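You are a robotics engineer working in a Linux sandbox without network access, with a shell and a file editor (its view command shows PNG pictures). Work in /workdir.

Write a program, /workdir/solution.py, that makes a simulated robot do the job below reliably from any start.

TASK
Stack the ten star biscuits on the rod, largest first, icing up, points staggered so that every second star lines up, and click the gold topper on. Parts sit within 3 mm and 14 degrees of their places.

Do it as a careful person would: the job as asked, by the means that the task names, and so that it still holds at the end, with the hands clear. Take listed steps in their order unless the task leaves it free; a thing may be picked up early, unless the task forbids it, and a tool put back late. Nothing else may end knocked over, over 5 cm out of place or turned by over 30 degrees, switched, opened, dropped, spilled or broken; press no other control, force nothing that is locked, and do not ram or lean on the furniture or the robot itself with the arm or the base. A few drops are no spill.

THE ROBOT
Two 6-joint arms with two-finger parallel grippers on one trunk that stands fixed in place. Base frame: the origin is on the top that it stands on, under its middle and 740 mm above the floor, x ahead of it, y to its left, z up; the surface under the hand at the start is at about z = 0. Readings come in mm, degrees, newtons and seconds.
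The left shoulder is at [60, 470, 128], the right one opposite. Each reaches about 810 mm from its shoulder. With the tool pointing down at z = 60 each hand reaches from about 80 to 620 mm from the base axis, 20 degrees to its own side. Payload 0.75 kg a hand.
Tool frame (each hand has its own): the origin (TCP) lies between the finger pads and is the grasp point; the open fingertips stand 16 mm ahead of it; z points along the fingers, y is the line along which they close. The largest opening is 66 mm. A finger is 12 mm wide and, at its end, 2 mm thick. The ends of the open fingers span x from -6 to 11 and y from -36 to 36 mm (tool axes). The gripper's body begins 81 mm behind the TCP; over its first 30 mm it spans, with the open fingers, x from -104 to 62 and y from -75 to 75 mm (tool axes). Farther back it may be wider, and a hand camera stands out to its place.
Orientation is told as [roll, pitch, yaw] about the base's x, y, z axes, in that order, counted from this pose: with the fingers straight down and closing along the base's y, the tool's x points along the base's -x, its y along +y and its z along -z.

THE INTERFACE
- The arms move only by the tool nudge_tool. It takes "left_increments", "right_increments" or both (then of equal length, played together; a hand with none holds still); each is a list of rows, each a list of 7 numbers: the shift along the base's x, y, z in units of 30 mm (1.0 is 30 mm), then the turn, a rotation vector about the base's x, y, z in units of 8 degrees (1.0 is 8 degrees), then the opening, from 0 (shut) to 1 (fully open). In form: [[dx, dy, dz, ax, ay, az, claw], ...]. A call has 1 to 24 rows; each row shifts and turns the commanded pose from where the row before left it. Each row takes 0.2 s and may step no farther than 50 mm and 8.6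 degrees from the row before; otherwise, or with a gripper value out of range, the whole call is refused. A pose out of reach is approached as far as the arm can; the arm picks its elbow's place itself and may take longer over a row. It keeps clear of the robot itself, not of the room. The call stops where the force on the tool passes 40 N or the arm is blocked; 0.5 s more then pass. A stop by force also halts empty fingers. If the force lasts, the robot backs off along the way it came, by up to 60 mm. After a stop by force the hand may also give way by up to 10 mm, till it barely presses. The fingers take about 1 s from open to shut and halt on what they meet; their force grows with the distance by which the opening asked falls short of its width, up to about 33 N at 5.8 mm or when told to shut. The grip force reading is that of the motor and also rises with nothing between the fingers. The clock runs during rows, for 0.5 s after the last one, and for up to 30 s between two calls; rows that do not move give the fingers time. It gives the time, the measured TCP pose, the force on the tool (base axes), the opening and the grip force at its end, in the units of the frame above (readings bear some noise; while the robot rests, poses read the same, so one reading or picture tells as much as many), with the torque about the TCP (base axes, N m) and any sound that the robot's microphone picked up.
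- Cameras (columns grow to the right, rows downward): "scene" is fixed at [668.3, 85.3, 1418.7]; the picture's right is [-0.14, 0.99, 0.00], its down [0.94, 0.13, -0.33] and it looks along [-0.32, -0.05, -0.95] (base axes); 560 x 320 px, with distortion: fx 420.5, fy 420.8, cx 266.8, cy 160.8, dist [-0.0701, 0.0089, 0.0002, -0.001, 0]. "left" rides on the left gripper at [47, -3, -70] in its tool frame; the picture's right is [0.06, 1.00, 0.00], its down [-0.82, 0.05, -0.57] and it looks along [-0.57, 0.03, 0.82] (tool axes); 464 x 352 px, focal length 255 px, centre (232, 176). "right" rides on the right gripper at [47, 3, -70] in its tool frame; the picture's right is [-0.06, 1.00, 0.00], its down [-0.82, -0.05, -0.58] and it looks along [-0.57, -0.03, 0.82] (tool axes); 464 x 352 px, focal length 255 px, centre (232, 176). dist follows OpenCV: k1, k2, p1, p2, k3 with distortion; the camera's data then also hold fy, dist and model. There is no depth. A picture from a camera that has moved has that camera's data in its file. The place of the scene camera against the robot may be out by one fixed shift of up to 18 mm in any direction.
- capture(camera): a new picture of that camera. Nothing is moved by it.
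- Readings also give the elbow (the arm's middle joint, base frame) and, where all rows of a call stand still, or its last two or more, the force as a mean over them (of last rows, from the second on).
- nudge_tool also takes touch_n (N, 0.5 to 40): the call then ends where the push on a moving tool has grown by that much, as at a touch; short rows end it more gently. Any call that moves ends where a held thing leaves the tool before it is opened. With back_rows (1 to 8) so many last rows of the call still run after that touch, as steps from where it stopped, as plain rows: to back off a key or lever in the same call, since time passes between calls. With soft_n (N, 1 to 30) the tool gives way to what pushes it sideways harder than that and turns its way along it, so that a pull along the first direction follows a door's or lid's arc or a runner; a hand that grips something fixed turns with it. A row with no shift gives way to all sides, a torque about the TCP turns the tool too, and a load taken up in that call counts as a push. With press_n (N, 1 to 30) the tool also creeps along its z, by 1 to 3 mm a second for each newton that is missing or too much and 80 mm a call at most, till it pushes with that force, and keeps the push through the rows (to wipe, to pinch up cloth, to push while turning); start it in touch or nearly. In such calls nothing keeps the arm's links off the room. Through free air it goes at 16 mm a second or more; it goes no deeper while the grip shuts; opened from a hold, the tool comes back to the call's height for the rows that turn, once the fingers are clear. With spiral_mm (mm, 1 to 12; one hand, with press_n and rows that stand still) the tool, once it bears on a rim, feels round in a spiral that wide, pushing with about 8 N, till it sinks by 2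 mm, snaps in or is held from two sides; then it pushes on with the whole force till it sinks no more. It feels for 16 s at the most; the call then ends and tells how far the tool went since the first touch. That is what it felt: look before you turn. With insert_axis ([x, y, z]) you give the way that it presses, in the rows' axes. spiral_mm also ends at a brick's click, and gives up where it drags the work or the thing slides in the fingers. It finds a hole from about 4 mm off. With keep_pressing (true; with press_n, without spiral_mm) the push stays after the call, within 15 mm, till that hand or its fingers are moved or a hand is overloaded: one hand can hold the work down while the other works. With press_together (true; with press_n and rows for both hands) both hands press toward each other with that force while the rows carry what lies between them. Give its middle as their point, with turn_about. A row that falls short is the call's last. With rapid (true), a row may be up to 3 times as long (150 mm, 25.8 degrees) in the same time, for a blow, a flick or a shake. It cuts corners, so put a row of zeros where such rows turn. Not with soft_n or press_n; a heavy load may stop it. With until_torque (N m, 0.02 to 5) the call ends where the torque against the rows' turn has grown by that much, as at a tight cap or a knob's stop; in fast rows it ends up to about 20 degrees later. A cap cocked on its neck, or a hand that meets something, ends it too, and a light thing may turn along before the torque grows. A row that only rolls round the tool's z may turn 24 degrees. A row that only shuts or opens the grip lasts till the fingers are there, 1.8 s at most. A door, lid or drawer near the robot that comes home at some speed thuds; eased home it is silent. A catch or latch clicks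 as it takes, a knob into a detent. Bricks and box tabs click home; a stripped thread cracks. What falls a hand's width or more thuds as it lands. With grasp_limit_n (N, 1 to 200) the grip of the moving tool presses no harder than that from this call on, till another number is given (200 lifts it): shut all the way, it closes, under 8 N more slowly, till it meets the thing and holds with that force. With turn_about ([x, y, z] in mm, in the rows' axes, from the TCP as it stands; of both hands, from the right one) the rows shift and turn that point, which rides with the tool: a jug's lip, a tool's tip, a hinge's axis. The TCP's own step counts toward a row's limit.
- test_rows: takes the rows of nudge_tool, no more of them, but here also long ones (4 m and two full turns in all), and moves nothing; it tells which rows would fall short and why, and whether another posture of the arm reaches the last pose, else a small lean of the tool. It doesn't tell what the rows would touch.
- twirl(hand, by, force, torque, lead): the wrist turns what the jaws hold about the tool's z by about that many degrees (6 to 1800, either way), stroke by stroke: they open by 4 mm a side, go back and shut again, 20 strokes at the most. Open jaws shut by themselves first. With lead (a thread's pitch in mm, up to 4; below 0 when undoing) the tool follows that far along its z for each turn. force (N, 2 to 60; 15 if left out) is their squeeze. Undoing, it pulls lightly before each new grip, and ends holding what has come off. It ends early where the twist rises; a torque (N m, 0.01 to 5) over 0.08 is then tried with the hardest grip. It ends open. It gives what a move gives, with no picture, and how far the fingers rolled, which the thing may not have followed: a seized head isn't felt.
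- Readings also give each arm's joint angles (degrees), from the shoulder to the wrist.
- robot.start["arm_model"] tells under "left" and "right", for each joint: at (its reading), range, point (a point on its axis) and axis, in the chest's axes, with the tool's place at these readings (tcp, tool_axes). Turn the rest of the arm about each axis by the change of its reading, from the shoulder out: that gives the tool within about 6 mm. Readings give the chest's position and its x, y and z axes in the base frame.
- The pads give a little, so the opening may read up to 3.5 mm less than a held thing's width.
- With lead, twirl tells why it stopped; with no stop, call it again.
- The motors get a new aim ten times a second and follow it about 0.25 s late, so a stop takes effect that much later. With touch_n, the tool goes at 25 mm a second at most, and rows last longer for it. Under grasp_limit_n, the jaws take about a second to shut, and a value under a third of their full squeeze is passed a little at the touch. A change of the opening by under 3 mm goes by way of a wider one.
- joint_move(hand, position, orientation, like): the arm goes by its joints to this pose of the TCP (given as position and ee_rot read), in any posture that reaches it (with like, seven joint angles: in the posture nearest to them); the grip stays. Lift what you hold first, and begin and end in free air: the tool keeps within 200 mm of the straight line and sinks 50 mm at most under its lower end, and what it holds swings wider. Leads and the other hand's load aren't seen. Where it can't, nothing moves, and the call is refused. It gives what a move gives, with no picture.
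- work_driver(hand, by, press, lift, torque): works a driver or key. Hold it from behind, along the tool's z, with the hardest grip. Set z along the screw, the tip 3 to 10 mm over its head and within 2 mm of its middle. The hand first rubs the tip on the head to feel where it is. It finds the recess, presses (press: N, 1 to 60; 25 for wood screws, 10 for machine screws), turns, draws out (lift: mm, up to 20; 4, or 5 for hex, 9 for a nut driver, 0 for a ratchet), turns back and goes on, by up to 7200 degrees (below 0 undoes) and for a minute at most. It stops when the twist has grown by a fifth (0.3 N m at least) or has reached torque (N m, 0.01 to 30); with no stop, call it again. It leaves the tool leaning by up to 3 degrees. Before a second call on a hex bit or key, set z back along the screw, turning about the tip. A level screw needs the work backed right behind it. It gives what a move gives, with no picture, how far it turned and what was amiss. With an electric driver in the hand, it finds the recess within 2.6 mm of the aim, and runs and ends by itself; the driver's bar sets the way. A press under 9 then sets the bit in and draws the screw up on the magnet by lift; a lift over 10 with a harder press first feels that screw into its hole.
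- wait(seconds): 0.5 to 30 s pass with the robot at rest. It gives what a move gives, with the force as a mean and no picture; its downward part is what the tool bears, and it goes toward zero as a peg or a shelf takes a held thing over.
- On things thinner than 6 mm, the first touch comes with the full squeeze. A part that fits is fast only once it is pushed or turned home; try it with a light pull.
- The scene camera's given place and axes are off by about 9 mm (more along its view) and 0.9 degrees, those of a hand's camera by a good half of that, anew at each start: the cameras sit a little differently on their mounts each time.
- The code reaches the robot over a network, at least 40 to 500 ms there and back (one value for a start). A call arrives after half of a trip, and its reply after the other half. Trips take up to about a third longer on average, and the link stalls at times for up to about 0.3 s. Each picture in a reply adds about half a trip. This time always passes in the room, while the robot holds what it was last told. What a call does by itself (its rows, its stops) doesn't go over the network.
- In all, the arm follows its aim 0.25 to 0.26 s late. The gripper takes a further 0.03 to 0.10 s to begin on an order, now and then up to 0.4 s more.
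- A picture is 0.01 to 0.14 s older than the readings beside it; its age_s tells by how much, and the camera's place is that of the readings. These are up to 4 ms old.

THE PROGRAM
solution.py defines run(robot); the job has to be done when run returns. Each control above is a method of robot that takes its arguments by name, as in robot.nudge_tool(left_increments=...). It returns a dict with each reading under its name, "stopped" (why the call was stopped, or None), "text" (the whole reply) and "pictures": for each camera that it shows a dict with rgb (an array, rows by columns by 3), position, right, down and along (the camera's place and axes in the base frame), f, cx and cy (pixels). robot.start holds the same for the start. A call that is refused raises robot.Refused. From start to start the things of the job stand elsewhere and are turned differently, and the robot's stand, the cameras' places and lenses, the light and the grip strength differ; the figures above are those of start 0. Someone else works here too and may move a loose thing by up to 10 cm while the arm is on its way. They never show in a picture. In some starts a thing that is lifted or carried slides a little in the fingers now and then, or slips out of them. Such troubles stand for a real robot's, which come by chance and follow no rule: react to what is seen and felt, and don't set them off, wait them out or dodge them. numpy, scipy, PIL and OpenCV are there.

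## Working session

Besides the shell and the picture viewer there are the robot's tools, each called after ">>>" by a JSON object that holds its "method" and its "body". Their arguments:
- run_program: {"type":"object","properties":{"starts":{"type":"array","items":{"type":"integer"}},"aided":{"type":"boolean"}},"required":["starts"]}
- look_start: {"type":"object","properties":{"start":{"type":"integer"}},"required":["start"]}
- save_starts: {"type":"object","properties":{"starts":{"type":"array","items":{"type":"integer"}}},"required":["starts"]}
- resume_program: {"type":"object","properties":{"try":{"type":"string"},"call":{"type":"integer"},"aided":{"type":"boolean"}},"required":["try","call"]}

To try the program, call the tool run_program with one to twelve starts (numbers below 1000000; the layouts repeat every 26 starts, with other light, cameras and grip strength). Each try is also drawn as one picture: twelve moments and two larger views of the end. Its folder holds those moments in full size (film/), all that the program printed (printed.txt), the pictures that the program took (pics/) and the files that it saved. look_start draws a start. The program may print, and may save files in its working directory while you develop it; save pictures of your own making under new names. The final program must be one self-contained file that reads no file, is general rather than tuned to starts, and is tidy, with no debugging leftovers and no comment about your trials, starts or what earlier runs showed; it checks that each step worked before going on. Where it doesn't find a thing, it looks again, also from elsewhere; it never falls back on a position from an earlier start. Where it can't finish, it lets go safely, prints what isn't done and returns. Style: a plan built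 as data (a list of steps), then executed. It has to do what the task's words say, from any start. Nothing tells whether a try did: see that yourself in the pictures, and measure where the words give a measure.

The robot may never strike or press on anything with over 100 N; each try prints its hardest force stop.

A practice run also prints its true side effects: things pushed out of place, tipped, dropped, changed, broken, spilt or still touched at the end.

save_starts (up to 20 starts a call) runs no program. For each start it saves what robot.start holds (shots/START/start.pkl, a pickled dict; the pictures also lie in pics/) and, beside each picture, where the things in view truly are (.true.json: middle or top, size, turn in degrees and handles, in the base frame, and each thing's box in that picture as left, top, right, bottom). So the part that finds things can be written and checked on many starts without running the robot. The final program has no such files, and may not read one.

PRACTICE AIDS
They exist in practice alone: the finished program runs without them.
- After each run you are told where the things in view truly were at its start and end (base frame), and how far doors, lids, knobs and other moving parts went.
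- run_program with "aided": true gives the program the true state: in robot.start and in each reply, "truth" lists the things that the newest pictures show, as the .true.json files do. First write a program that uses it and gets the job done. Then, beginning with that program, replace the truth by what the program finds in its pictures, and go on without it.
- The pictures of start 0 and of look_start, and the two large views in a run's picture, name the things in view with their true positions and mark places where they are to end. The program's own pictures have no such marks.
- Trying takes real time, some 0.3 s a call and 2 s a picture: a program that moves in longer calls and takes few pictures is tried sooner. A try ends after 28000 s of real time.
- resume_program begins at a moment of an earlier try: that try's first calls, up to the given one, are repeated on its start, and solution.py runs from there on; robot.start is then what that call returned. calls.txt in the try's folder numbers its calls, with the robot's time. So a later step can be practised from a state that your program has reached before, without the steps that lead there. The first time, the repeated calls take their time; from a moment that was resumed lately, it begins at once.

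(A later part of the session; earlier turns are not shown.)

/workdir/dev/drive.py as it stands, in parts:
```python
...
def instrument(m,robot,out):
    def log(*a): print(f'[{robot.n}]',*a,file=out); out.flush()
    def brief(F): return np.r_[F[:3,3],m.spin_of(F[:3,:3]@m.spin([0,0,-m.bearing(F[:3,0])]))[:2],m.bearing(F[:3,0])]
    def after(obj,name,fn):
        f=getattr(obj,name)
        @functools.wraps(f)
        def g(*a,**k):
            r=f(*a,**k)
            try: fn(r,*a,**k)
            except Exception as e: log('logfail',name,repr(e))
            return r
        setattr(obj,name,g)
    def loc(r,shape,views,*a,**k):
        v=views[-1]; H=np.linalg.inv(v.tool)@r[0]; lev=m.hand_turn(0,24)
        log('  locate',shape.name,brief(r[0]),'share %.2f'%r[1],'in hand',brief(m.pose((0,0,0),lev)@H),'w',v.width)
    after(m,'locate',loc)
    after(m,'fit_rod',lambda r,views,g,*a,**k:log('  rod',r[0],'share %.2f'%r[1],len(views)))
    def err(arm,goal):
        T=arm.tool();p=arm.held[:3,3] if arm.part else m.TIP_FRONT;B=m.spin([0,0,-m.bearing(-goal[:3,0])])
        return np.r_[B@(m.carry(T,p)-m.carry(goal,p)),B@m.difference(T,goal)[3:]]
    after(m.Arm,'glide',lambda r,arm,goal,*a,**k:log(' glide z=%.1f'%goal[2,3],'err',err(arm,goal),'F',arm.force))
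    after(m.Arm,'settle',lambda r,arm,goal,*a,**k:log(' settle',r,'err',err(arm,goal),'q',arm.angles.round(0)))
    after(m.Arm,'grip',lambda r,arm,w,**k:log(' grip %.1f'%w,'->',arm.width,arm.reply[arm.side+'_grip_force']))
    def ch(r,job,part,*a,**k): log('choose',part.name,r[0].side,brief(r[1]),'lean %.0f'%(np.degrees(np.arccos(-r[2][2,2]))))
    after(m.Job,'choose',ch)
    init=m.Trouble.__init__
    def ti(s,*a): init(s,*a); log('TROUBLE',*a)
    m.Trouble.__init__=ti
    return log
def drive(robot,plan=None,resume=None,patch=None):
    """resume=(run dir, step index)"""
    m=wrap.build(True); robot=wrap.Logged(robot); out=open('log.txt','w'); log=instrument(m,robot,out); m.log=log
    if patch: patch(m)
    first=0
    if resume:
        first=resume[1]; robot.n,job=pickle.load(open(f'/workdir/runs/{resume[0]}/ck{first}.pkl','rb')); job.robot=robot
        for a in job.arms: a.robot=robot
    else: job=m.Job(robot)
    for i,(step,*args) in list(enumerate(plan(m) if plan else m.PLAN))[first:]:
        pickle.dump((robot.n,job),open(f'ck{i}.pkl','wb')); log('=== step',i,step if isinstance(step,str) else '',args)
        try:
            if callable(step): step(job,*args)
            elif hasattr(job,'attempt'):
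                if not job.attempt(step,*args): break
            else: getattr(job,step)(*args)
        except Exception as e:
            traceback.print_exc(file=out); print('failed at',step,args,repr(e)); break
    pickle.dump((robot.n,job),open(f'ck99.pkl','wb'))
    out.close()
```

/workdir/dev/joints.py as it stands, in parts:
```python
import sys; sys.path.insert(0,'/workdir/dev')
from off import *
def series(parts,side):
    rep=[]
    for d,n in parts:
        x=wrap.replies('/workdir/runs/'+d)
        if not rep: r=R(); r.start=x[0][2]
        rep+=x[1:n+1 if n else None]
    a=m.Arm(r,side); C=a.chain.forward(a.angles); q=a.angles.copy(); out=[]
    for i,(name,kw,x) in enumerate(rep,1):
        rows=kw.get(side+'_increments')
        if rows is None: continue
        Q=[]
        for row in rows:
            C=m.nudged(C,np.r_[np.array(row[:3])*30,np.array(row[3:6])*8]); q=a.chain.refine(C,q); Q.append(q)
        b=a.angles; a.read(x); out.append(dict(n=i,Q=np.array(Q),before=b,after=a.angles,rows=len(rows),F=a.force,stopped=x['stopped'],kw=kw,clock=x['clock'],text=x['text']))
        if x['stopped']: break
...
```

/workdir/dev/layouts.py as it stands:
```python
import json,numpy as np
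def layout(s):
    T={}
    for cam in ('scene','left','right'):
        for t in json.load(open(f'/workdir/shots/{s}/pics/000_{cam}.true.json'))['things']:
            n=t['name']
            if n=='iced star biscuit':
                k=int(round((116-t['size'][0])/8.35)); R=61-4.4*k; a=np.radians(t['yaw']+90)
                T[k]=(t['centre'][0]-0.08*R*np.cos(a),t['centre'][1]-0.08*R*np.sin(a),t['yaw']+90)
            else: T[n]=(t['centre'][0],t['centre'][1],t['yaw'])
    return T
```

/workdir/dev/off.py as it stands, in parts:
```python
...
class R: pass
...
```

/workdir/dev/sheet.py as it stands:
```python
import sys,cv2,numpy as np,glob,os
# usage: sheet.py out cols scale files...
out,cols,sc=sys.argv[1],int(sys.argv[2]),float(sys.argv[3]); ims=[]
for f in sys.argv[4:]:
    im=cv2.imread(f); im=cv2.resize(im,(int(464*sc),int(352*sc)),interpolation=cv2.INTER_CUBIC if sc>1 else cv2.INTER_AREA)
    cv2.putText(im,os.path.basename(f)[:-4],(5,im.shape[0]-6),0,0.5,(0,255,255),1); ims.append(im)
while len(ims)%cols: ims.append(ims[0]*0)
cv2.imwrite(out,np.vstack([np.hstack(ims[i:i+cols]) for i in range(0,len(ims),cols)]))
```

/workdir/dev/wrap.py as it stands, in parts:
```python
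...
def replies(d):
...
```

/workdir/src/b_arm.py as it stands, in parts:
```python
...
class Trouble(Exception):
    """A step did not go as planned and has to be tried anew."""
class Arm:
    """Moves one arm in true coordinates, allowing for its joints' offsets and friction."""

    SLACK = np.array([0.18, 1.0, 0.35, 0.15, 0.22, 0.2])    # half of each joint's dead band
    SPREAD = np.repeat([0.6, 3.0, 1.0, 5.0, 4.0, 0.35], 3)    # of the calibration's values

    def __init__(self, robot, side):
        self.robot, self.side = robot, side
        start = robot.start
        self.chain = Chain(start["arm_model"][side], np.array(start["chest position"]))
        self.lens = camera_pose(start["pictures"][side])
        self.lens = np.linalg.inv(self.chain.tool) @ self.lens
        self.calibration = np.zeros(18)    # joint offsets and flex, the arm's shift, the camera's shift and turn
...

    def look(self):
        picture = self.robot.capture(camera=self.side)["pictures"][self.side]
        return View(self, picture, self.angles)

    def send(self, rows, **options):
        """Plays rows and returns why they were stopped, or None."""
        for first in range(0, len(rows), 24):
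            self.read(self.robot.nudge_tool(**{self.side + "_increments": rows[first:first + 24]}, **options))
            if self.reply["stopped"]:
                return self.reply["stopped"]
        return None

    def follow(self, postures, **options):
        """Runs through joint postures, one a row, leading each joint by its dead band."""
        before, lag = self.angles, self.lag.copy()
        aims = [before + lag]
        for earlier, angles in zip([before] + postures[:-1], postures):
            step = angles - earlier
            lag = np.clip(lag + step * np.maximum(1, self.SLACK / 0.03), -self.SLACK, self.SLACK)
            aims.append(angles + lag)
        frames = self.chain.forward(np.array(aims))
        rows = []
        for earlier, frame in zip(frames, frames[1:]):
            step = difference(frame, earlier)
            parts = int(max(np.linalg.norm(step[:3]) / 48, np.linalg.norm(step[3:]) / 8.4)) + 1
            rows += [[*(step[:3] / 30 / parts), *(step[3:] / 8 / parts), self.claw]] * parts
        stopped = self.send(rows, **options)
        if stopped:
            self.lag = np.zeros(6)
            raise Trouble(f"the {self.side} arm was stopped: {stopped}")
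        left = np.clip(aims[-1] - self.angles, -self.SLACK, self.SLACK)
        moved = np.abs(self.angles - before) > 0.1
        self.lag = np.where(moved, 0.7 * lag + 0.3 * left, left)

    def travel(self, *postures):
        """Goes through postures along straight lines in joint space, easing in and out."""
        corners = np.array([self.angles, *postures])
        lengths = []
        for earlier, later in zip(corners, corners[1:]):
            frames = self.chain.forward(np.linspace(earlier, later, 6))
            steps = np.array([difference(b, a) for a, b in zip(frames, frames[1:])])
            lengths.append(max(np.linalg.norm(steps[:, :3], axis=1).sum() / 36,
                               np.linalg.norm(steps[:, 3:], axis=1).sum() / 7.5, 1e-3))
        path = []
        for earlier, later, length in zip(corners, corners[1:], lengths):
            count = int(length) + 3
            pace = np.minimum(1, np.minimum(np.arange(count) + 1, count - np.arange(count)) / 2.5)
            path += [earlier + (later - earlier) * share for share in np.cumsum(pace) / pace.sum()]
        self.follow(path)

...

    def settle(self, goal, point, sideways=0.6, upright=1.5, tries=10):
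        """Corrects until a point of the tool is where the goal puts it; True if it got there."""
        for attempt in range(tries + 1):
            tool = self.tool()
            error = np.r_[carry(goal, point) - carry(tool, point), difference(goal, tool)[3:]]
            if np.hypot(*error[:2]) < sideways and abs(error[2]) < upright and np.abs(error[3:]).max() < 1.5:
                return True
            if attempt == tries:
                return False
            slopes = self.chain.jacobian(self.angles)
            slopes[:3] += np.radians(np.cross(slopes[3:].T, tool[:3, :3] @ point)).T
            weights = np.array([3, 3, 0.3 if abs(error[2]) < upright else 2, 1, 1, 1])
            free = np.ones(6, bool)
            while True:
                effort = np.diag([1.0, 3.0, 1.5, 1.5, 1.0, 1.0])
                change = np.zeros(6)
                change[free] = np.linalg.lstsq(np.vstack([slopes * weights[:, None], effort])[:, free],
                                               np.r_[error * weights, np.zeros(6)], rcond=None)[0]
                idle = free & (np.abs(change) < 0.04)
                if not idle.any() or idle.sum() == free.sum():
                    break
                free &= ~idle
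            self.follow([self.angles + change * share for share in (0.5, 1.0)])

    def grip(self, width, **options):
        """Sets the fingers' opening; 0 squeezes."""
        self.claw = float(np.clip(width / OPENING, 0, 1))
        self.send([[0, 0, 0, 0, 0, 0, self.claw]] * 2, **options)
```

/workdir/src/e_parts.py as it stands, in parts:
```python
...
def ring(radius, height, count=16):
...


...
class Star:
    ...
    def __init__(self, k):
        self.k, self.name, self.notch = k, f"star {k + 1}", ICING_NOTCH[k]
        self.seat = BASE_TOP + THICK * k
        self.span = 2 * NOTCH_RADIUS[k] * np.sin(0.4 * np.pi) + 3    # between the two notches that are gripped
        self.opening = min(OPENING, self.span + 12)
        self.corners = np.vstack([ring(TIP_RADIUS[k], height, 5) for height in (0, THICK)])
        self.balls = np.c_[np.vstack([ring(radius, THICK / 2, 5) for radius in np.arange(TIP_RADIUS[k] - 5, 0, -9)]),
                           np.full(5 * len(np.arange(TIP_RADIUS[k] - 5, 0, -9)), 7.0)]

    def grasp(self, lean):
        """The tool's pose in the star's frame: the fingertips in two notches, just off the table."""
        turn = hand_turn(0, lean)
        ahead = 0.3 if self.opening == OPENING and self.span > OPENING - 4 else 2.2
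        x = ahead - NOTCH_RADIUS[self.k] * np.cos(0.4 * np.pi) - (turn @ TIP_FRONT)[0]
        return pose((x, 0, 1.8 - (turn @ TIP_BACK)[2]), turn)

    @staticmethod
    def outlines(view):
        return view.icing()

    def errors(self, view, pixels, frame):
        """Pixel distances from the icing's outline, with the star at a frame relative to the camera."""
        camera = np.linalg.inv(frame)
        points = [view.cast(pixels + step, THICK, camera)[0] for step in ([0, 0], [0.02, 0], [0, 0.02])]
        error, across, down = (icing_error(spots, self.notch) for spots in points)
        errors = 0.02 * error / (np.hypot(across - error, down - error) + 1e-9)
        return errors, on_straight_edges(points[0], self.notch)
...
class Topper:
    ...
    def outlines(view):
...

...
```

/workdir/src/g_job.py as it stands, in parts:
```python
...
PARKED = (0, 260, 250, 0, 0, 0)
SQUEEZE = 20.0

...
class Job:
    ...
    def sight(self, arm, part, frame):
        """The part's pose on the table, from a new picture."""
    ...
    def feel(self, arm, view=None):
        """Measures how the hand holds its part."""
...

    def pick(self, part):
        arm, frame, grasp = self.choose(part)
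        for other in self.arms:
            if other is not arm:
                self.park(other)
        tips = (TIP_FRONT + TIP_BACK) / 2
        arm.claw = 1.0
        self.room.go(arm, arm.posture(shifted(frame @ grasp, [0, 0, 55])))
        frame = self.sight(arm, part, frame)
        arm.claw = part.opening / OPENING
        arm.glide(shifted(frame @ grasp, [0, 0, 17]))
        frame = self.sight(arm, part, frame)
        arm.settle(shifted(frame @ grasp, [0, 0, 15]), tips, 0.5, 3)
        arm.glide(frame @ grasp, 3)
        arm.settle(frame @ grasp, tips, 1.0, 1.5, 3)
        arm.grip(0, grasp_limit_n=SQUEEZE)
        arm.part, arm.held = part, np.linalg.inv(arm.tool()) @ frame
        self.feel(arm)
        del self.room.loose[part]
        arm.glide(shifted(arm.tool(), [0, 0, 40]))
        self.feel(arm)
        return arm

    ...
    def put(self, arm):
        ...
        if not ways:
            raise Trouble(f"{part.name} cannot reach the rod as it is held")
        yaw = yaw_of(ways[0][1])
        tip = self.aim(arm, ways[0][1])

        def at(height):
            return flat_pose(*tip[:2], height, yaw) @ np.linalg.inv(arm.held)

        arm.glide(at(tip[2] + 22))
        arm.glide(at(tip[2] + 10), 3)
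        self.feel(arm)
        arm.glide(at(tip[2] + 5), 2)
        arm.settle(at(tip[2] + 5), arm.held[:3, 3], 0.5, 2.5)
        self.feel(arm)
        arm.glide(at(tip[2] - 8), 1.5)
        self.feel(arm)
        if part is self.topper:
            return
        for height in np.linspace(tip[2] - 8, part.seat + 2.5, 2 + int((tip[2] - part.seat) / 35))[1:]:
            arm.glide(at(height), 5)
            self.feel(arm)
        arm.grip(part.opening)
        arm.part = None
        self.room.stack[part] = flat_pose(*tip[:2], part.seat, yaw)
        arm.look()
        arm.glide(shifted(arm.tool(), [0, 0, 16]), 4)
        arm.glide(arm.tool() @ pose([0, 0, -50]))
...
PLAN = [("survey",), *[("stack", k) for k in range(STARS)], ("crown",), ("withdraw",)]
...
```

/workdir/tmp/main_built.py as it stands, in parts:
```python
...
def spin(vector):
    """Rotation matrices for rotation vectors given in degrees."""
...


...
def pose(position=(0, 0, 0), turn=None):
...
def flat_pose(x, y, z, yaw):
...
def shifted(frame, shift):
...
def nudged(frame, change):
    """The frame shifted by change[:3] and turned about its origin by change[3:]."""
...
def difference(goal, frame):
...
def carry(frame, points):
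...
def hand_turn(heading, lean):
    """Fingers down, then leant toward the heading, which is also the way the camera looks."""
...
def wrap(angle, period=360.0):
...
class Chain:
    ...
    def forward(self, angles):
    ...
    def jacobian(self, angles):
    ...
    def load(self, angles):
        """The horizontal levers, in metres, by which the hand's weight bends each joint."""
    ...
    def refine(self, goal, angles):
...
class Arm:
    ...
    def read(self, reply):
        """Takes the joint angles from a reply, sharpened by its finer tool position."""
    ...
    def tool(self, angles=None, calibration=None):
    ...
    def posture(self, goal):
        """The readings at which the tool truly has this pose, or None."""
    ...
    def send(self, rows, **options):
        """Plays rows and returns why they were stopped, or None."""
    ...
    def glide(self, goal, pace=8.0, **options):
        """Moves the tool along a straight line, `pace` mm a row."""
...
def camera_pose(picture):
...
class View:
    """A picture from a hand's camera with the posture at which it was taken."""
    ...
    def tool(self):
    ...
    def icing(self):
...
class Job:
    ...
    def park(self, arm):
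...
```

```bash
cd /workdir; cat > tmp/l2.py <<'E'
import sys; sys.path.insert(0,'/workdir/dev')
from joints import *
a,S=series([('010_start1',52),('013_start1',0)],'right')
for s in S[:14]+S[14:72:4]:
    d=m.difference(a.chain.forward(s['Q'][-1]),a.chain.forward(s['after']))
    print(s['n'],s['rows'],'cart cmd-meas',d,'q',s['after'].round(0))
print(S[30]['text']); print(np.array(S[30]['kw']['right_increments']))
E
python tmp/l2.py; sed -n 5,9p runs/013_start1/calls.txt | cut -c1-600; tail -3 runs/013_start1/calls.txt | cut -c1-900
```

```text
2 5 cart cmd-meas [-4.61  0.14  1.14  0.04 -0.25 -0.16] q [ -0. -19. 105.   0.  94.  -0.]
28 5 cart cmd-meas [-3.63 -0.23  2.67 -0.3  -0.75  0.17] q [ -1. -20. 102.  -4. 113. -17.]
30 11 cart cmd-meas [-2.12  1.88 -0.94  0.35 -0.51 -0.42] q [-24. -27. 106.  19. 110.  22.]
32 17 cart cmd-meas [ 0.19  0.02 -0.1  -0.57 -0.51  0.  ] q [ 35.  18.  56. -21. 113. -35.]
34 12 cart cmd-meas [-3.12 -1.28 11.05  1.55 -0.76  0.02] q [ 42.   4.  86. -15.  77.  44.]
36 7 cart cmd-meas [-0.17  0.98 -0.14  0.6   0.41  0.39] q [ 32.  21.  49.  19. 111.  36.]
38 10 cart cmd-meas [-0.48  1.37 -1.97 -0.23  0.04  0.46] q [45. 24. 62.  1. 70. -1.]
40 6 cart cmd-meas [-3.9  -2.87 11.32  0.48 -1.25  0.24] q [ 34.   7.  82.  14.  76. -43.]
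42 11 cart cmd-meas [-1.65 -5.42  4.57  0.54 -0.34  0.07] q [ 77.   3.  90.   5. 116. -19.]
44 9 cart cmd-meas [-1.89 -3.67  2.65  1.    0.11 -0.39] q [ 86.  -3.  93.  -2. 115.  32.]
46 8 cart cmd-meas [-0.29 -1.47 -2.21  0.34  0.27  0.23] q [ 95. -40. 110. -10.  92.  28.]
48 9 cart cmd-meas [-0.01  2.   -1.14 -0.21  0.73  0.25] q [ 62. -16. 100.  22. 110.  26.]
50 9 cart cmd-meas [-2.83 -4.71  1.97  0.21 -1.1  -0.39] q [ 54. -21.  99. -21. 116. -26.]
52 13 cart cmd-meas [ 0.85 -0.23 -6.13 -0.06  1.01 -0.42] q [ -0. -18. 105.  -0.  94.   0.]
53 15 cart cmd-meas [ 0.23  5.38  2.41  0.29 -0.63  0.29] q [ 49.  19.  71.   6.  66. -14.]
57 4 cart cmd-meas [-0.15  0.76 15.36  1.16 -1.46 -0.34] q [ 49.  19.  75.   6.  61. -15.]
61 4 cart cmd-meas [-0.95  0.45 14.57  0.87 -1.11 -0.06] q [ 49.  19.  76.   6.  60. -15.]
65 4 cart cmd-meas [-1.19  1.7  13.8   1.11 -1.14 -0.03] q [ 49.  19.  76.   6.  61. -15.]
69 7 cart cmd-meas [-1.55  1.11 12.62  0.88 -0.8  -0.13] q [ 49.  19.  76.   5.  60. -15.]
73 7 cart cmd-meas [-1.87  1.58 11.93  0.68 -0.89 -0.01] q [ 49.  19.  76.   5.  60. -15.]
77 12 cart cmd-meas [-2.48  1.63 10.58  0.67 -0.61  0.05] q [ 49.  19.  76.   5.  60. -15.]
81 12 cart cmd-meas [-3.33  1.67 10.34  0.43 -0.52 -0.02] q [ 49.  19.  76.   6.  59. -15.]
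85 12 cart cmd-meas [-2.75  2.79 11.23  0.44 -0.89 -0.14] q [ 49.  19.  76.   6.  60. -15.]
89 6 cart cmd-meas [-6.42  3.37  8.06  0.18 -0.23  0.24] q [ 49.  19.  76.   5.  60. -15.]
93 6 cart cmd-meas [-5.98  3.01  7.    0.15 -0.14  0.31] q [ 48.  19.  75.   6.  60. -15.]
97 6 cart cmd-meas [-4.94  3.15 11.25  0.32 -0.15  0.24] q [ 48.  19.  76.   6.  59. -16.]
101 6 cart cmd-meas [-2.69  4.83  5.13  0.16 -0.03  0.11] q [ 48.  17.  76.   6.  59. -16.]
105 6 cart cmd-meas [-2.68  4.07  5.01 -0.19 -0.14  0.19] q [ 48.  17.  76.   7.  59. -16.]
109 6 cart cmd-meas [-3.57  3.37  5.35 -0.32 -0.02  0.18] q [ 48.  17.  76.   7.  59. -16.]
clock: 127.0
left_position: [322.6, 469.9, 245.0]
left_ee_rot: [0.2, 1.3, 0.6]
left_wrist_force: [-0.9, 0.5, 0.7]
left_moment: [0.01, 0.03, -0.01]
left_gripper_width: 66.2
left_grip_force: 0.1
left_joint angles: [0.2, -17.3, 0.0, 104.9, -0.2, 93.7, 0.7]
left_elbow: [28.2, 469.9, 433.6]
right_position: [399.6, -52.9, 188.3]
right_ee_rot: [-1.0, -25.6, 62.4]
right_wrist_force: [3.0, 4.4, 1.8]
right_moment: [-0.31, 0.13, -0.01]
right_gripper_width: 65.9
right_grip_force: 0.1
right_joint angles: [49.1, 19.0, 0.0, 75.5, 5.5, 60.4, -14.8]
right_elbow: [160.1, -354.7, 390.9]
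right joints allow a turn about the tool's z of: [190.0, -160.0]
chest position: [0.2, -0.0, 128.0]
chest axes: [[1.0, 0.0, 0.0], [0.0, 1.0, 0.0], [0.0, 0.0, 1.0]]
[[ 0.   -0.13 -0.05 -0.16 -0.01  0.02  1.  ]
 [ 0.   -0.09 -0.03 -0.11 -0.01  0.01  1.  ]
 [ 0.02  0.04  0.02  0.04 -0.02 -0.    1.  ]
 [-0.    0.04  0.02  0.05  0.   -0.01  1.  ]
 [-0.    0.04  0.02  0.05  0.   -0.01  1.  ]
 [-0.    0.04  0.02  0.05  0.   -0.01  1.  ]
 [-0.    0.04  0.02  0.05  0.   -0.01  1.  ]]
5 10.5 s nudge_tool
6 10.9 s capture
7 15.5 s nudge_tool
8 15.9 s capture
9 19.5 s nudge_tool
168 358.0 s nudge_tool
169 360.1 s nudge_tool
170 363.4 s nudge_tool
```

```bash
cd /workdir; cat > tmp/l3.py <<'E'
import sys; sys.path.insert(0,'/workdir/dev')
from off import *
rep=wrap.replies('/workdir/runs/010_start1'); r=R(); r.start=rep[0][2]; rep=rep[1:53]+wrap.replies('/workdir/runs/013_start1')[1:]
def go(side,f,every):
    a=m.Arm(r,side); C=a.chain.forward(a.angles); q=a.angles.copy(); out=[]
    for i,(name,kw,x) in enumerate(rep,1):
        rows=kw.get(side+'_increments')
        if rows is None: continue
        for row in rows:
            row=f(np.array(row)); C=m.nudged(C,np.r_[row[:3]*30,row[3:6]*8]); q=a.chain.refine(C,q)
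        a.read(x); out.append(np.r_[i,q-a.angles])
    out=np.array(out); return out
for name,f in (('exact',lambda x:x),('r2',lambda x:x.round(2)),('r3',lambda x:x.round(3)),('f16',lambda x:x.astype(np.float16).astype(float))):
    for side in('right','left'):
        o=go(side,f,0); o=o[o[:,0]>52]; print(name,side); print(o[2:47:9])
E
python tmp/l3.py
```

```text
exact right
[[55.    0.24 -1.38 -0.47 -0.19  0.16  0.34]
 [64.    0.23 -1.11 -0.56 -0.28 -0.09  0.56]
 [73.    0.4  -0.86 -0.69 -0.46  0.41  0.53]
 [82.    0.66 -0.71 -0.85 -0.72  0.79  1.01]
 [91.    0.77 -0.6  -1.21 -0.41  1.35  0.88]]
exact left
[[114.     0.14  -0.55  -0.77   0.06   0.15   0.23]
 [123.     0.07  -0.36  -0.79   0.16  -0.26   0.05]
 [132.     0.35  -0.23  -0.53  -0.24   0.19   0.75]
 [141.    -0.09  -0.24  -0.28  -0.29  -0.03  -0.26]
 [150.    -0.51  -0.31   0.31  -0.13  -0.63  -0.68]]
r2 right
[[55.    0.31 -1.25 -0.5  -0.28 -0.15  0.33]
 [64.    0.37 -0.86 -1.   -0.6   0.46  0.12]
 [73.    1.05 -1.24 -1.02 -2.93  1.58  1.52]
 [82.    2.02 -0.75 -2.84 -4.58  3.14  1.7 ]
 [91.    2.78 -0.08 -4.9  -5.65  4.53  1.95]]
r2 left
[[114.     0.03  -0.43  -1.06   0.01   0.44   0.06]
 [123.     0.24   0.2   -1.74  -0.14   0.8   -0.11]
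 [132.     1.1    1.87  -3.41  -1.9    2.72   2.09]
 [141.     1.31   3.45  -5.11  -3.66   3.58   3.05]
 [150.     1.13   4.14  -4.84  -4.6    2.57   3.72]]
r3 right
[[55.    0.24 -1.38 -0.44 -0.18  0.1   0.35]
 [64.    0.23 -1.14 -0.47 -0.29 -0.19  0.57]
 [73.    0.35 -0.89 -0.58 -0.35  0.27  0.47]
 [82.    0.52 -0.76 -0.74 -0.32  0.79  0.79]
 [91.    0.55 -0.61 -1.19  0.17  1.52  0.52]]
r3 left
[[114.     0.15  -0.55  -0.81   0.06   0.16   0.22]
 [123.     0.08  -0.36  -0.82   0.17  -0.27   0.04]
 [132.     0.29  -0.29  -0.48  -0.11   0.07   0.67]
 [141.    -0.09  -0.27  -0.24  -0.12  -0.2   -0.39]
 [150.    -0.41  -0.3    0.29   0.    -0.77  -0.69]]
f16 right
[[55.    0.24 -1.38 -0.48 -0.2   0.15  0.35]
 [64.    0.23 -1.11 -0.57 -0.29 -0.1   0.57]
 [73.    0.41 -0.85 -0.69 -0.48  0.4   0.54]
 [82.    0.66 -0.71 -0.85 -0.73  0.78  1.01]
 [91.    0.77 -0.6  -1.22 -0.42  1.34  0.88]]
f16 left
[[114.     0.14  -0.55  -0.77   0.06   0.15   0.22]
 [123.     0.07  -0.35  -0.79   0.16  -0.26   0.04]
 [132.     0.35  -0.23  -0.53  -0.24   0.19   0.74]
 [141.    -0.09  -0.23  -0.28  -0.29  -0.03  -0.27]
 [150.    -0.51  -0.31   0.31  -0.13  -0.64  -0.69]]
```

```bash
cd /workdir; cat runs/013_start1/log.txt; python - <<'E'
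import sys; sys.path.insert(0,'/workdir/dev')
import wrap
r=wrap.replies('/workdir/runs/010_start1')
x=[q for q in r if q[0]=='capture'][0][2]
print({k:v for k,v in x.items() if k!='pictures'}); print({k:v for k,v in x['pictures']['left'].items() if k!='rgb'})
E
cat > solution.py <<'E'
import sys; sys.path.insert(0,'/workdir/dev')
import drive, numpy as np
def exp(job,side,P,heading):
    m=sys.modules['main']; arm=job.arms[side]; rng=np.random.default_rng(side)
    g=m.pose(P,m.hand_turn(heading,24)); job.room.go(arm,arm.posture(m.shifted(g,[0,0,30]))); arm.glide(g); m.log('q',arm.angles)
    st=dict(aim=arm.angles+arm.lag)
    def play(ds):
        F=arm.chain.forward(np.array([st['aim']]+[st['aim']+d for d in ds])); st['aim']=st['aim']+ds[-1]
        b=arm.angles; arm.send([[*(s[:3]/30),*(s[3:]/8),1] for s in (m.difference(y,x) for x,y in zip(F,F[1:]))]); return arm.angles-b
    B=m.spin([0,0,-heading])
    for name,A,hold,n in (('d1',[.6,0,0,1.,1.,.8],1,12),('d2',[.5,0,0,.8,.8,.6],2,10),('d3',[.8,0,1.2,1.3,1.3,1.],1,22)):
        A=np.array(A); E=[];L=[]
        for i in range(9):
            d=rng.uniform(-.3,.3,6)*(A>0)*[.4,1,.4,1,1,1]; J=arm.chain.jacobian(arm.angles)
            got=play([d+A*(1-t/(n+1))*(-1)**t for t in range(n) for _ in range(hold)]+[d])
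            if i: E.append(got-d); L.append(B@(J[:3]@(got-d)))
        m.log(name,'joint mean',np.mean(E,0),'std',np.std(E,0),'mm rms',np.sqrt(np.mean(np.square(L),0)))
    A=np.array([.8,0,1.2,1.3,1.3,1.])
    for i in range(4):
        play([np.array([0,-4.,0,0,0,0])*t for t in(.3,.6,1)]); play([np.array([0,2.8,0,0,0,0])*t for t in(.3,.6,.8,1)])
        play([A*(1-t/13)*(-1)**t for t in range(12)]+[A*0])
        T=arm.tool(); got=play([np.array([0,1.2,0,0,0,0])*t for t in np.arange(1,7)/6]); m.log('j2 only',got,B@(arm.tool()[:3,3]-T[:3,3]))
    arm.lag[:]=0; job.park(arm)
def run(robot): drive.drive(robot,lambda m:[None,(exp,1,[400,-60,185],60),(exp,0,[400,150,185],-20)],('010_start1',1))
E
```

```text
[52] === step 1  [1, [400, -60, 185], 60]
[54]  glide z=185.0 err [ 2.05  0.98  2.77 -0.23 -0.28  0.29] F [ 9.9 10.5  4.5]
[54] q [ 49.08  19.43  74.59   5.68  61.21 -14.59]
[65] w2 joint mean [-0.01 -0.03  0.01  0.01  0.01 -0.01] std [0.04 0.03 0.08 0.31 0.28 0.18] mm rms [0.76 1.02 0.51]
[76] w5 joint mean [-0.01 -0.02 -0.    0.03 -0.05 -0.04] std [0.02 0.02 0.08 0.19 0.39 0.09] mm rms [1.06 0.66 0.65]
[87] w8 joint mean [-0.03 -0.02  0.04  0.01 -0.02 -0.03] std [0.06 0.02 0.06 0.26 0.34 0.24] mm rms [0.91 0.79 0.44]
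[98] a4 joint mean [-0.   -0.01 -0.02  0.02  0.01 -0.03] std [0.1  0.02 0.49 0.16 0.43 0.3 ] mm rms [0.46 0.65 2.77]
[102] j2 only [ 0.    0.94 -0.1   0.32 -0.43  0.  ] [ 3.03  0.3  -7.36]
[106] j2 only [-0.02  1.02 -0.    0.21 -0.48 -0.03] [ 2.88 -0.2  -8.69]
[110] j2 only [-0.01  1.18  0.01 -0.04 -0.12 -0.02] [  1.76  -0.61 -10.9 ]
[111] === step 2  [0, [400, 150, 185], -20]
[113]  glide z=185.0 err [-1.43 -0.55 -1.63 -0.08 -0.06  0.04] F [ 6.3 -6.9  3.3]
[113] q [ 48.15   7.64  92.1  -15.6   61.55  31.5 ]
[124] w2 joint mean [-0.01 -0.02  0.    0.01  0.01 -0.02] std [0.07 0.02 0.05 0.15 0.34 0.14] mm rms [1.08 0.48 0.47]
[135] w5 joint mean [-0.02 -0.01 -0.03  0.04  0.01 -0.01] std [0.09 0.01 0.03 0.19 0.19 0.23] mm rms [0.46 0.82 0.36]
[146] w8 joint mean [ 0.07  0.01 -0.02  0.01  0.04  0.1 ] std [0.09 0.03 0.03 0.23 0.21 0.19] mm rms [0.59 1.15 0.25]
[157] a4 joint mean [ 0.    0.01 -0.01 -0.02 -0.02  0.01] std [0.15 0.02 0.28 0.16 0.37 0.29] mm rms [0.63 0.75 1.42]
[161] j2 only [ 0.14  0.89  0.13  0.11 -0.02 -0.1 ] [-0.22 -1.52 -8.04]
[165] j2 only [ 0.02  0.63  0.22  0.02 -0.43  0.05] [ 0.86 -0.9  -5.89]
[169] j2 only [ 0.04  0.95  0.03 -0.02 -0.    0.07] [ 0.67 -0.68 -7.79]
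{'stopped': None, 'text': 'taken', 'taken': '', 'truth': [{'name': 'biscuit tree stand', 'centre': [263.0, 5.0, 77.0], 'size': [140.0, 140.0, 153.0], 'yaw': 15.0, 'tilt': 0, 'foot_top_z': [0.0, 153.0]}, {'name': 'iced star biscuit', 'centre': [304.0, -345.0, 6.0], 'size': [116.0, 111.0, 12.0], 'yaw': 157.0, 'tilt': 0, 'foot_top_z': [0.0, 12.0]}, {'name': 'iced star biscuit', 'centre': [212.0, 190.0, 6.0], 'size': [107.0, 103.0, 12.0], 'yaw': -32.0, 'tilt': 0, 'foot_top_z': [0.0, 12.0]}, {'name': 'iced star biscuit', 'centre': [488.0, 380.0, 6.0], 'size': [99.0, 95.0, 12.0], 'yaw': 16.0, 'tilt': 0, 'foot_top_z': [0.0, 12.0]}, {'name': 'iced star biscuit', 'centre': [490.0, -117.0, 6.0], 'size': [91.0, 87.0, 12.0], 'yaw': 128.0, 'tilt': 0, 'foot_top_z': [0.0, 12.0]}, {'name': 'iced star biscuit', 'centre': [289.0, 383.0, 6.0], 'size': [82.0, 79.0, 12.0], 'yaw': -109.0, 'tilt': 0, 'foot_top_z': [0.0, 12.0]}, {'name': 'iced star biscuit', 'centre': [101.0, -31.0, 6.0], 'size': [74.0, 71.0, 12.0], 'yaw': 10.0, 'tilt': 0, 'foot_top_z': [0.0, 12.0]}, {'name': 'iced star biscuit', 'centre': [447.0, 87.0, 6.0], 'size': [66.0, 63.0, 12.0], 'yaw': 127.0, 'tilt': 0, 'foot_top_z': [0.0, 12.0]}, {'name': 'iced star biscuit', 'centre': [170.0, -178.0, 6.0], 'size': [57.0, 55.0, 12.0], 'yaw': 68.0, 'tilt': 0, 'foot_top_z': [0.0, 12.0]}, {'name': 'iced star biscuit', 'centre': [430.0, 272.0, 6.0], 'size': [49.0, 47.0, 12.0], 'yaw': -100.0, 'tilt': 0, 'foot_top_z': [0.0, 12.0]}, {'name': 'iced star biscuit', 'centre': [344.0, 244.0, 6.0], 'size': [41.0, 39.0, 12.0], 'yaw': 4.0, 'tilt': 0, 'foot_top_z': [0.0, 12.0]}, {'name': 'star topper', 'centre': [-30.0, 93.0, 23.0], 'size': [35.0, 18.0, 46.0], 'yaw': -89.0, 'tilt': 0, 'foot_top_z': [0.0, 46.0]}]}
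{'position': array([229.4, 492. , 361.6]), 'right': array([0.1999, 0.9798, 0.0084]), 'down': array([ 0.918 , -0.1903,  0.348 ]), 'along': array([ 0.3426, -0.0618, -0.9375]), 'f': 254.6, 'cx': 232.0, 'cy': 176.0, 'age_s': 0.093}
```

>>> {"method": "resume_program", "body": {"try": "010_start1", "call": 52}}

```text
start 1: the program ran to its end; ended at 437 s after 92 calls; force stops 0; side effects: none; picture: runs/014_start1/film.png
truly, at the start (base frame, mm): biscuit tree stand middle [263.0, 5.0, 77.0], turned 15.0 degrees; iced star biscuit middle [304.0, -345.0, 6.0], turned 157.0 degrees; iced star biscuit middle [212.0, 190.0, 6.0], turned -32.0 degrees; iced star biscuit middle [488.0, 380.0, 6.0], turned 16.0 degrees; iced star biscuit middle [490.0, -117.0, 6.0], turned 128.0 degrees; iced star biscuit middle [289.0, 383.0, 6.0], turned -109.0 degrees; iced star biscuit middle [101.0, -31.0, 6.0], turned 10.0 degrees; iced star biscuit middle [447.0, 87.0, 6.0], turned 127.0 degrees; iced star biscuit middle [170.0, -178.0, 6.0], turned 68.0 degrees; iced star biscuit middle [430.0, 272.0, 6.0], turned -100.0 degrees; iced star biscuit middle [344.0, 244.0, 6.0], turned 4.0 degrees; star topper middle [-30.0, 93.0, 23.0], turned -89.0 degrees
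truly, at the end (base frame, mm): biscuit tree stand middle [263.0, 5.0, 77.0], turned 15.0 degrees; iced star biscuit middle [304.0, -345.0, 6.0], turned 157.0 degrees; iced star biscuit middle [212.0, 190.0, 6.0], turned -32.0 degrees; iced star biscuit middle [488.0, 380.0, 6.0], turned 16.0 degrees; iced star biscuit middle [490.0, -117.0, 6.0], turned 128.0 degrees; iced star biscuit middle [289.0, 383.0, 6.0], turned -109.0 degrees; iced star biscuit middle [101.0, -31.0, 6.0], turned 10.0 degrees; iced star biscuit middle [447.0, 87.0, 6.0], turned 127.0 degrees; iced star biscuit middle [170.0, -178.0, 6.0], turned 68.0 degrees; iced star biscuit middle [430.0, 272.0, 6.0], turned -100.0 degrees; iced star biscuit middle [344.0, 244.0, 6.0], turned 4.0 degrees; star topper middle [-30.0, 93.0, 23.0], turned -89.0 degrees
```

```bash
cd /workdir; cat runs/014_start1/log.txt
```

```text
[52] === step 1  [1, [400, -60, 185], 60]
[54]  glide z=185.0 err [ 1.72  2.06 -1.51  0.09 -0.06  0.16] F [12.  14.3  3.8]
[54] q [ 49.11  19.58  75.12   5.92  60.81 -14.48]
[63] d1 joint mean [ 0.02 -0.07  0.02 -0.04 -0.01  0.04] std [0.09 0.03 0.16 0.14 0.23 0.21] mm rms [0.63 0.7  1.04]
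[72] d2 joint mean [-0.01 -0.04 -0.04 -0.02  0.05  0.  ] std [0.09 0.02 0.13 0.13 0.43 0.12] mm rms [1.18 0.5  0.85]
[81] d3 joint mean [-0.02 -0.   -0.02  0.04  0.04 -0.03] std [0.08 0.02 0.13 0.09 0.18 0.17] mm rms [0.64 0.92 0.74]
[85] j2 only [ 0.01  1.07  0.02  0.21  0.42 -0.02] [  0.3    0.74 -10.71]
[89] j2 only [ 0.02  1.01 -0.01  0.3  -0.21 -0.03] [ 2.26  0.65 -8.96]
[93] j2 only [ 0.01  1.06  0.01 -0.1  -0.17 -0.02] [ 1.91 -0.64 -9.76]
[97] j2 only [-0.07  0.9   0.16  0.3  -0.12 -0.08] [ 1.14  0.02 -9.28]
[98] === step 2  [0, [400, 150, 185], -20]
[100]  glide z=185.0 err [ 1.24 -0.26 -0.45  0.2   0.12  0.21] F [ 0.7 -0.8  5.8]
[100] q [ 48.05   8.21  91.06 -15.7   62.31  31.4 ]
[109] d1 joint mean [ 0.    0.03 -0.02 -0.02 -0.    0.01] std [0.06 0.02 0.04 0.15 0.1  0.16] mm rms [0.35 0.31 0.41]
[118] d2 joint mean [-0.    0.03 -0.01 -0.01 -0.01 -0.  ] std [0.07 0.03 0.13 0.19 0.14 0.24] mm rms [0.48 1.07 0.69]
[127] d3 joint mean [ 0.01  0.   -0.02  0.05  0.06 -0.07] std [0.08 0.02 0.13 0.11 0.18 0.14] mm rms [0.61 0.56 0.83]
[131] j2 only [0.   0.67 0.03 0.01 0.   0.01] [ 0.42 -0.26 -5.65]
[135] j2 only [ 0.02  0.73  0.13  0.02 -0.38 -0.  ] [ 1.05 -1.   -6.33]
[139] j2 only [ 0.02  0.81 -0.04 -0.03  0.06  0.09] [ 0.59 -0.42 -6.38]
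[143] j2 only [ 0.    0.61  0.13  0.06 -0.03  0.01] [ 0.05 -0.24 -5.7 ]
```

```bash
cd /workdir; python - <<'E'
import re
p='src/b_arm.py'; s=open(p).read()
s=s.replace('''    SLACK = np.array([0.18, 1.0, 0.35, 0.15, 0.22, 0.2])    # half of each joint's dead band
''','''    SLACK = np.array([0.16, 0.6, 0.42, 0.2, 0.24, 0.2])    # half of each unloaded joint's dead band
''')
a=s.index('    def look(self):'); b=s.index('    def send(self')
s=s[:a]+'''    def look(self):
        picture = self.robot.capture(camera=self.side)["pictures"][self.side]
        angles = self.chain.refine(camera_pose(picture) @ np.linalg.inv(self.lens), self.angles)
        self.lag, self.angles = self.lag + self.angles - angles, angles
        return View(self, picture, angles)

'''+s[b:]
a=s.index('    def follow(self'); b=s.index('    def travel(self')
s=s[:a]+'''    def follow(self, postures, **options):
        """Runs through joint postures, one a row, leading each joint by its dead band."""
        before, lag = self.angles, self.lag
        aims = [before + lag]
        slack = self.SLACK + [0, 1.4, 0, 0, 0, 0] * np.abs(self.chain.load(postures[-1]))
        for earlier, angles in zip([before] + postures[:-1], postures):
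            step = angles - earlier
            lead = np.sign(step) * np.clip(np.sign(step) * lag, slack, slack + 0.45)
            lag = lag + (lead - lag) * np.minimum(1, np.abs(step) / 0.03)
            aims.append(angles + lag)
        frames = self.chain.forward(np.array(aims))
        rows = []
        for earlier, frame in zip(frames, frames[1:]):
            step = difference(frame, earlier)
            parts = int(max(np.linalg.norm(step[:3]) / 48, np.linalg.norm(step[3:]) / 8.4)) + 1
            rows += [[*(step[:3] / 30 / parts), *(step[3:] / 8 / parts), self.claw]] * parts
        stopped = self.send(rows, **options)
        if stopped:
            self.lag = np.zeros(6)
            raise Trouble(f"the {self.side} arm was stopped: {stopped}")
        left = aims[-1] - self.angles
        edge = np.clip(left, -slack, slack)
        moved = np.abs(self.angles - before)
        self.lag = np.where(moved > 0.1, left - np.clip(left - edge, -0.3, 0.3), left)
        self.lag = np.where(moved > 3, np.clip(lag, -slack, slack), self.lag)

'''+s[b:]
a=s.index('    def settle(self'); b=s.index('    def grip(self')
s=s[:a]+'''    def miss(self, goal, point):
        """The shift and turn that would bring a point of the tool to where the goal puts it."""
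        tool = self.tool()
        return np.r_[carry(goal, point) - carry(tool, point), difference(goal, tool)[3:]]

    def correct(self, error, point, effort, rows=2):
        """Takes up an error with as few joints as will do, sparing those whose effort is high."""
        slopes = self.chain.jacobian(self.angles)
        slopes[:3] += np.radians(np.cross(slopes[3:].T, self.tool()[:3, :3] @ point)).T
        weights = np.array([3, 3, 2 if error[2] else 0.5, 1, 1, 1])
        free = np.ones(6, bool)
        while True:
            change = np.zeros(6)
            change[free] = np.linalg.lstsq(np.vstack([slopes * weights[:, None], np.diag(effort)])[:, free],
                                           np.r_[error * weights, np.zeros(6)], rcond=None)[0]
            idle = free & (np.abs(change) < [0.05, 0.1, 0.12, 0.07, 0.07, 0.2])
            if not idle.any() or idle.sum() == free.sum():
                break
            free[np.where(idle, np.abs(change), np.inf).argmin()] = False
        self.follow([self.angles + change * share for share in np.arange(1, rows + 1) / rows])

    def centre(self, goal, point, within, tries=12):
        """Corrects sideways until a point of the tool is over its goal; returns how far it stays off."""
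        for attempt in range(tries + 1):
            error = self.miss(goal, point)
            if np.hypot(*error[:2]) < within * (1 + attempt / tries / 2) or attempt == tries:
                return np.hypot(*error[:2])
            self.correct(error * [1, 1, 0, 1, 1, 1], point, [3.0, 12.0, 6.0, 1.0, 1.0, 1.0])

    def sink(self, goal, point):
        """Lowers a point of the tool onto its goal; returns how high above it stays."""
        error = self.miss(goal, point)
        if error[2] < -0.5:
            self.correct(error, point, [3.0, 0.5, 3.0, 3.0, 3.0, 2.0], 2 + int(-error[2] / 2.5))
        return -self.miss(goal, point)[2]

'''+s[b:]
open(p,'w').write(s)

p='src/e_parts.py'; s=open(p).read()
a=s.index("        self.span = 2 * NOTCH"); b=s.index("        self.corners = np.vstack([ring(TIP")
s=s[:a]+'''        self.span = 2 * NOTCH_RADIUS[k] * np.sin(0.4 * np.pi) + 5.3    # between the two notches that are gripped
        self.by_point = self.span > OPENING - 3                       # too wide: it is held by one point's root
        if self.by_point:
            self.span = 2 * NOTCH_RADIUS[k] * np.sin(0.2 * np.pi) - 2
        self.opening = min(OPENING, self.span + 13)
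'''+s[b:]
a=s.index("        turn = hand_turn(0, lean)\n        ahead"); b=s.index("    @staticmethod\n    def outlines(view):\n        return view.icing()")
s=s[:a]+'''        turn, notch = hand_turn(0, lean), NOTCH_RADIUS[self.k]
        if self.by_point:
            heading, front = 36, -notch * np.cos(0.2 * np.pi) - 2
        else:
            heading, front = 0, -notch * np.cos(0.4 * np.pi) + min(2.4, (self.opening - self.span) / 3.5)
        return flat_pose(0, 0, 0, heading) @ pose((front - (turn @ TIP_FRONT)[0], 0, 1.6 - (turn @ TIP_BACK)[2]), turn)

'''+s[b:]
open(p,'w').write(s)

p='src/g_job.py'; s=open(p).read()
a=s.index("        arm.glide(shifted(frame @ grasp, [0, 0, 17]))"); b=s.index("        arm.grip(0, grasp_limit_n")
s=s[:a]+'''        arm.glide(shifted(frame @ grasp, [0, 0, 20]))
        frame = self.sight(arm, part, frame)
        arm.sink(shifted(frame @ grasp, [0, 0, 13]), tips)
        arm.centre(frame @ grasp, tips, 0.7)
        if arm.sink(shifted(frame @ grasp, [0, 0, 5]), tips) > 4:
            raise Trouble(f"the fingers came down on {part.name}")
        arm.centre(frame @ grasp, tips, 1.2, 3)
        for _ in range(3):
            if arm.sink(frame @ grasp, tips) < 1.2:
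                break
'''+s[b:]
a=s.index("        arm.glide(at(tip[2] + 22))"); b=s.index("        if part is self.topper:\n            return")
s=s[:a]+'''        arm.glide(at(tip[2] + 25))
        arm.glide(at(tip[2] + 11), 4)
        self.feel(arm)
        hole = arm.held[:3, 3]
        arm.sink(at(tip[2] + 4), hole)
        arm.centre(at(tip[2]), hole, 0.6)
        self.feel(arm)
        arm.sink(at(tip[2] - 4), hole)
        self.feel(arm)
        arm.sink(at(tip[2] - 12), hole)
        self.feel(arm)
'''+s[b:]
s=s.replace("np.linspace(tip[2] - 8, part.seat","np.linspace(tip[2] - 12, part.seat")
s=s.replace("SQUEEZE = 20.0","SQUEEZE = 200.0")
open(p,'w').write(s)

p='dev/drive.py'; s=open(p).read()
a=s.index("    after(m.Arm,'settle'"); b=s.index("    after(m.Arm,'grip'")
s=s[:a]+'''    after(m.Arm,'centre',lambda r,arm,goal,*a,**k:log(' centre %.2f'%r,'err',err(arm,goal),'q',arm.angles.round(0)))
    after(m.Arm,'sink',lambda r,arm,goal,*a,**k:log(' sink z=%.1f'%(goal@arm.held if arm.part else goal)[2,3],'err',err(arm,goal),'F',arm.force))
'''+s[b:]
open(p,'w').write(s)
E
cat > solution.py <<'E'
import sys; sys.path.insert(0,'/workdir/dev')
import drive, numpy as np
def run(robot): drive.drive(robot,lambda m:m.PLAN[:4],('010_start1',1),patch=None)
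E
python - <<'E'
import sys; sys.path.insert(0,'/workdir/dev')
p='/workdir/dev/drive.py'; s=open(p).read()
s=s.replace("        for a in job.arms: a.robot=robot\n","""        for a in job.arms: a.robot=robot
        for st in job.stars: st.__init__(st.k)
""")
open(p,'w').write(s)
E
```

```text
(no output)
```

>>> {"method": "resume_program", "body": {"try": "010_start1", "call": 52, "aided": true}}

```text
start 1: the program ran to its end; ended at 115 s after 15 calls; force stops 0; side effects: none; picture: runs/015_start1/film.png
truly, at the start (base frame, mm): biscuit tree stand middle [263.0, 5.0, 77.0], turned 15.0 degrees; iced star biscuit middle [304.0, -345.0, 6.0], turned 157.0 degrees; iced star biscuit middle [212.0, 190.0, 6.0], turned -32.0 degrees; iced star biscuit middle [488.0, 380.0, 6.0], turned 16.0 degrees; iced star biscuit middle [490.0, -117.0, 6.0], turned 128.0 degrees; iced star biscuit middle [289.0, 383.0, 6.0], turned -109.0 degrees; iced star biscuit middle [101.0, -31.0, 6.0], turned 10.0 degrees; iced star biscuit middle [447.0, 87.0, 6.0], turned 127.0 degrees; iced star biscuit middle [170.0, -178.0, 6.0], turned 68.0 degrees; iced star biscuit middle [430.0, 272.0, 6.0], turned -100.0 degrees; iced star biscuit middle [344.0, 244.0, 6.0], turned 4.0 degrees; star topper middle [-30.0, 93.0, 23.0], turned -89.0 degrees
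truly, at the end (base frame, mm): biscuit tree stand middle [263.0, 5.0, 77.0], turned 15.0 degrees; iced star biscuit middle [340.0, -346.0, 6.0], turned 157.0 degrees; iced star biscuit middle [212.0, 190.0, 6.0], turned -32.0 degrees; iced star biscuit middle [488.0, 380.0, 6.0], turned 16.0 degrees; iced star biscuit middle [490.0, -117.0, 6.0], turned 128.0 degrees; iced star biscuit middle [289.0, 383.0, 6.0], turned -109.0 degrees; iced star biscuit middle [101.0, -31.0, 6.0], turned 10.0 degrees; iced star biscuit middle [447.0, 87.0, 6.0], turned 127.0 degrees; iced star biscuit middle [170.0, -178.0, 6.0], turned 68.0 degrees; iced star biscuit middle [430.0, 272.0, 6.0], turned -100.0 degrees; iced star biscuit middle [344.0, 244.0, 6.0], turned 4.0 degrees; star topper middle [-30.0, 93.0, 23.0], turned -89.0 degrees
failed at stack [0] Trouble('star 1 is not in the hand as it was')
```

```bash
cd /workdir; grep -v '^ *\(File\|~\|\^\)' runs/015_start1/log.txt | head -30; ls runs/015_start1/pics; python dev/sheet.py tmp/a.png 3 1 runs/015_start1/pics/*.png
```

```text
[52] === step 1 stack [0]
[52] choose star 1 right [ 302.89 -343.56    0.      0.      0.    -41.63] lean 24
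[54]   locate star 1 [ 303.71 -343.59   -0.07    0.2    -0.19  -41.63] share 1.00 in hand [ 37.4    4.37 -78.81   1.06   0.13 -35.74] w 65.9
[55]  glide z=40.8 err [-1.39 -0.95 -1.06 -0.14 -0.1   0.01] F [0.1 0.5 7.1]
[56]   locate star 1 [ 303.83 -343.46   -0.17    0.12   -0.3   -41.66] share 0.98 in hand [ 37.33   1.21 -39.05   0.35  -0.19 -35.98] w 48.0
[57]  sink z=33.7 err [ 0.97  0.94 -0.86 -0.85  0.27  0.34] F [-5.3 -7.5  2.1]
[62]  centre 0.80 err [-0.23 -0.76 11.36 -1.3   0.93 -0.69] q [ 48. -13. 150. -34.  35.  79.]
[63]  sink z=25.7 err [-0.28 -1.19 -0.87 -2.49  1.79 -0.33] F [-6.3 -6.2  4.3]
[64]  centre 0.97 err [-0.04  1.01  4.06 -2.    1.72 -0.33] q [ 48. -11. 149. -34.  34.  79.]
[65]  sink z=20.7 err [ 0.11  0.91  0.1  -2.46  2.08 -0.21] F [-7.7 -6.3  8. ]
[66]  grip 0.0 -> 0.0 26.2
[67]   locate star 1 [ 304.33 -343.17    0.75   -0.57   -1.18  -41.29] share 0.06 in hand [ 35.81  -1.53 -17.92   2.02  -3.48 -35.2 ] w 0.0
[67] TROUBLE star 1 is not in the hand as it was
Traceback (most recent call last):
main.Trouble: star 1 is not in the hand as it was
070_right.json
070_right.png
072_right.json
072_right.png
086_right.json
086_right.png
```

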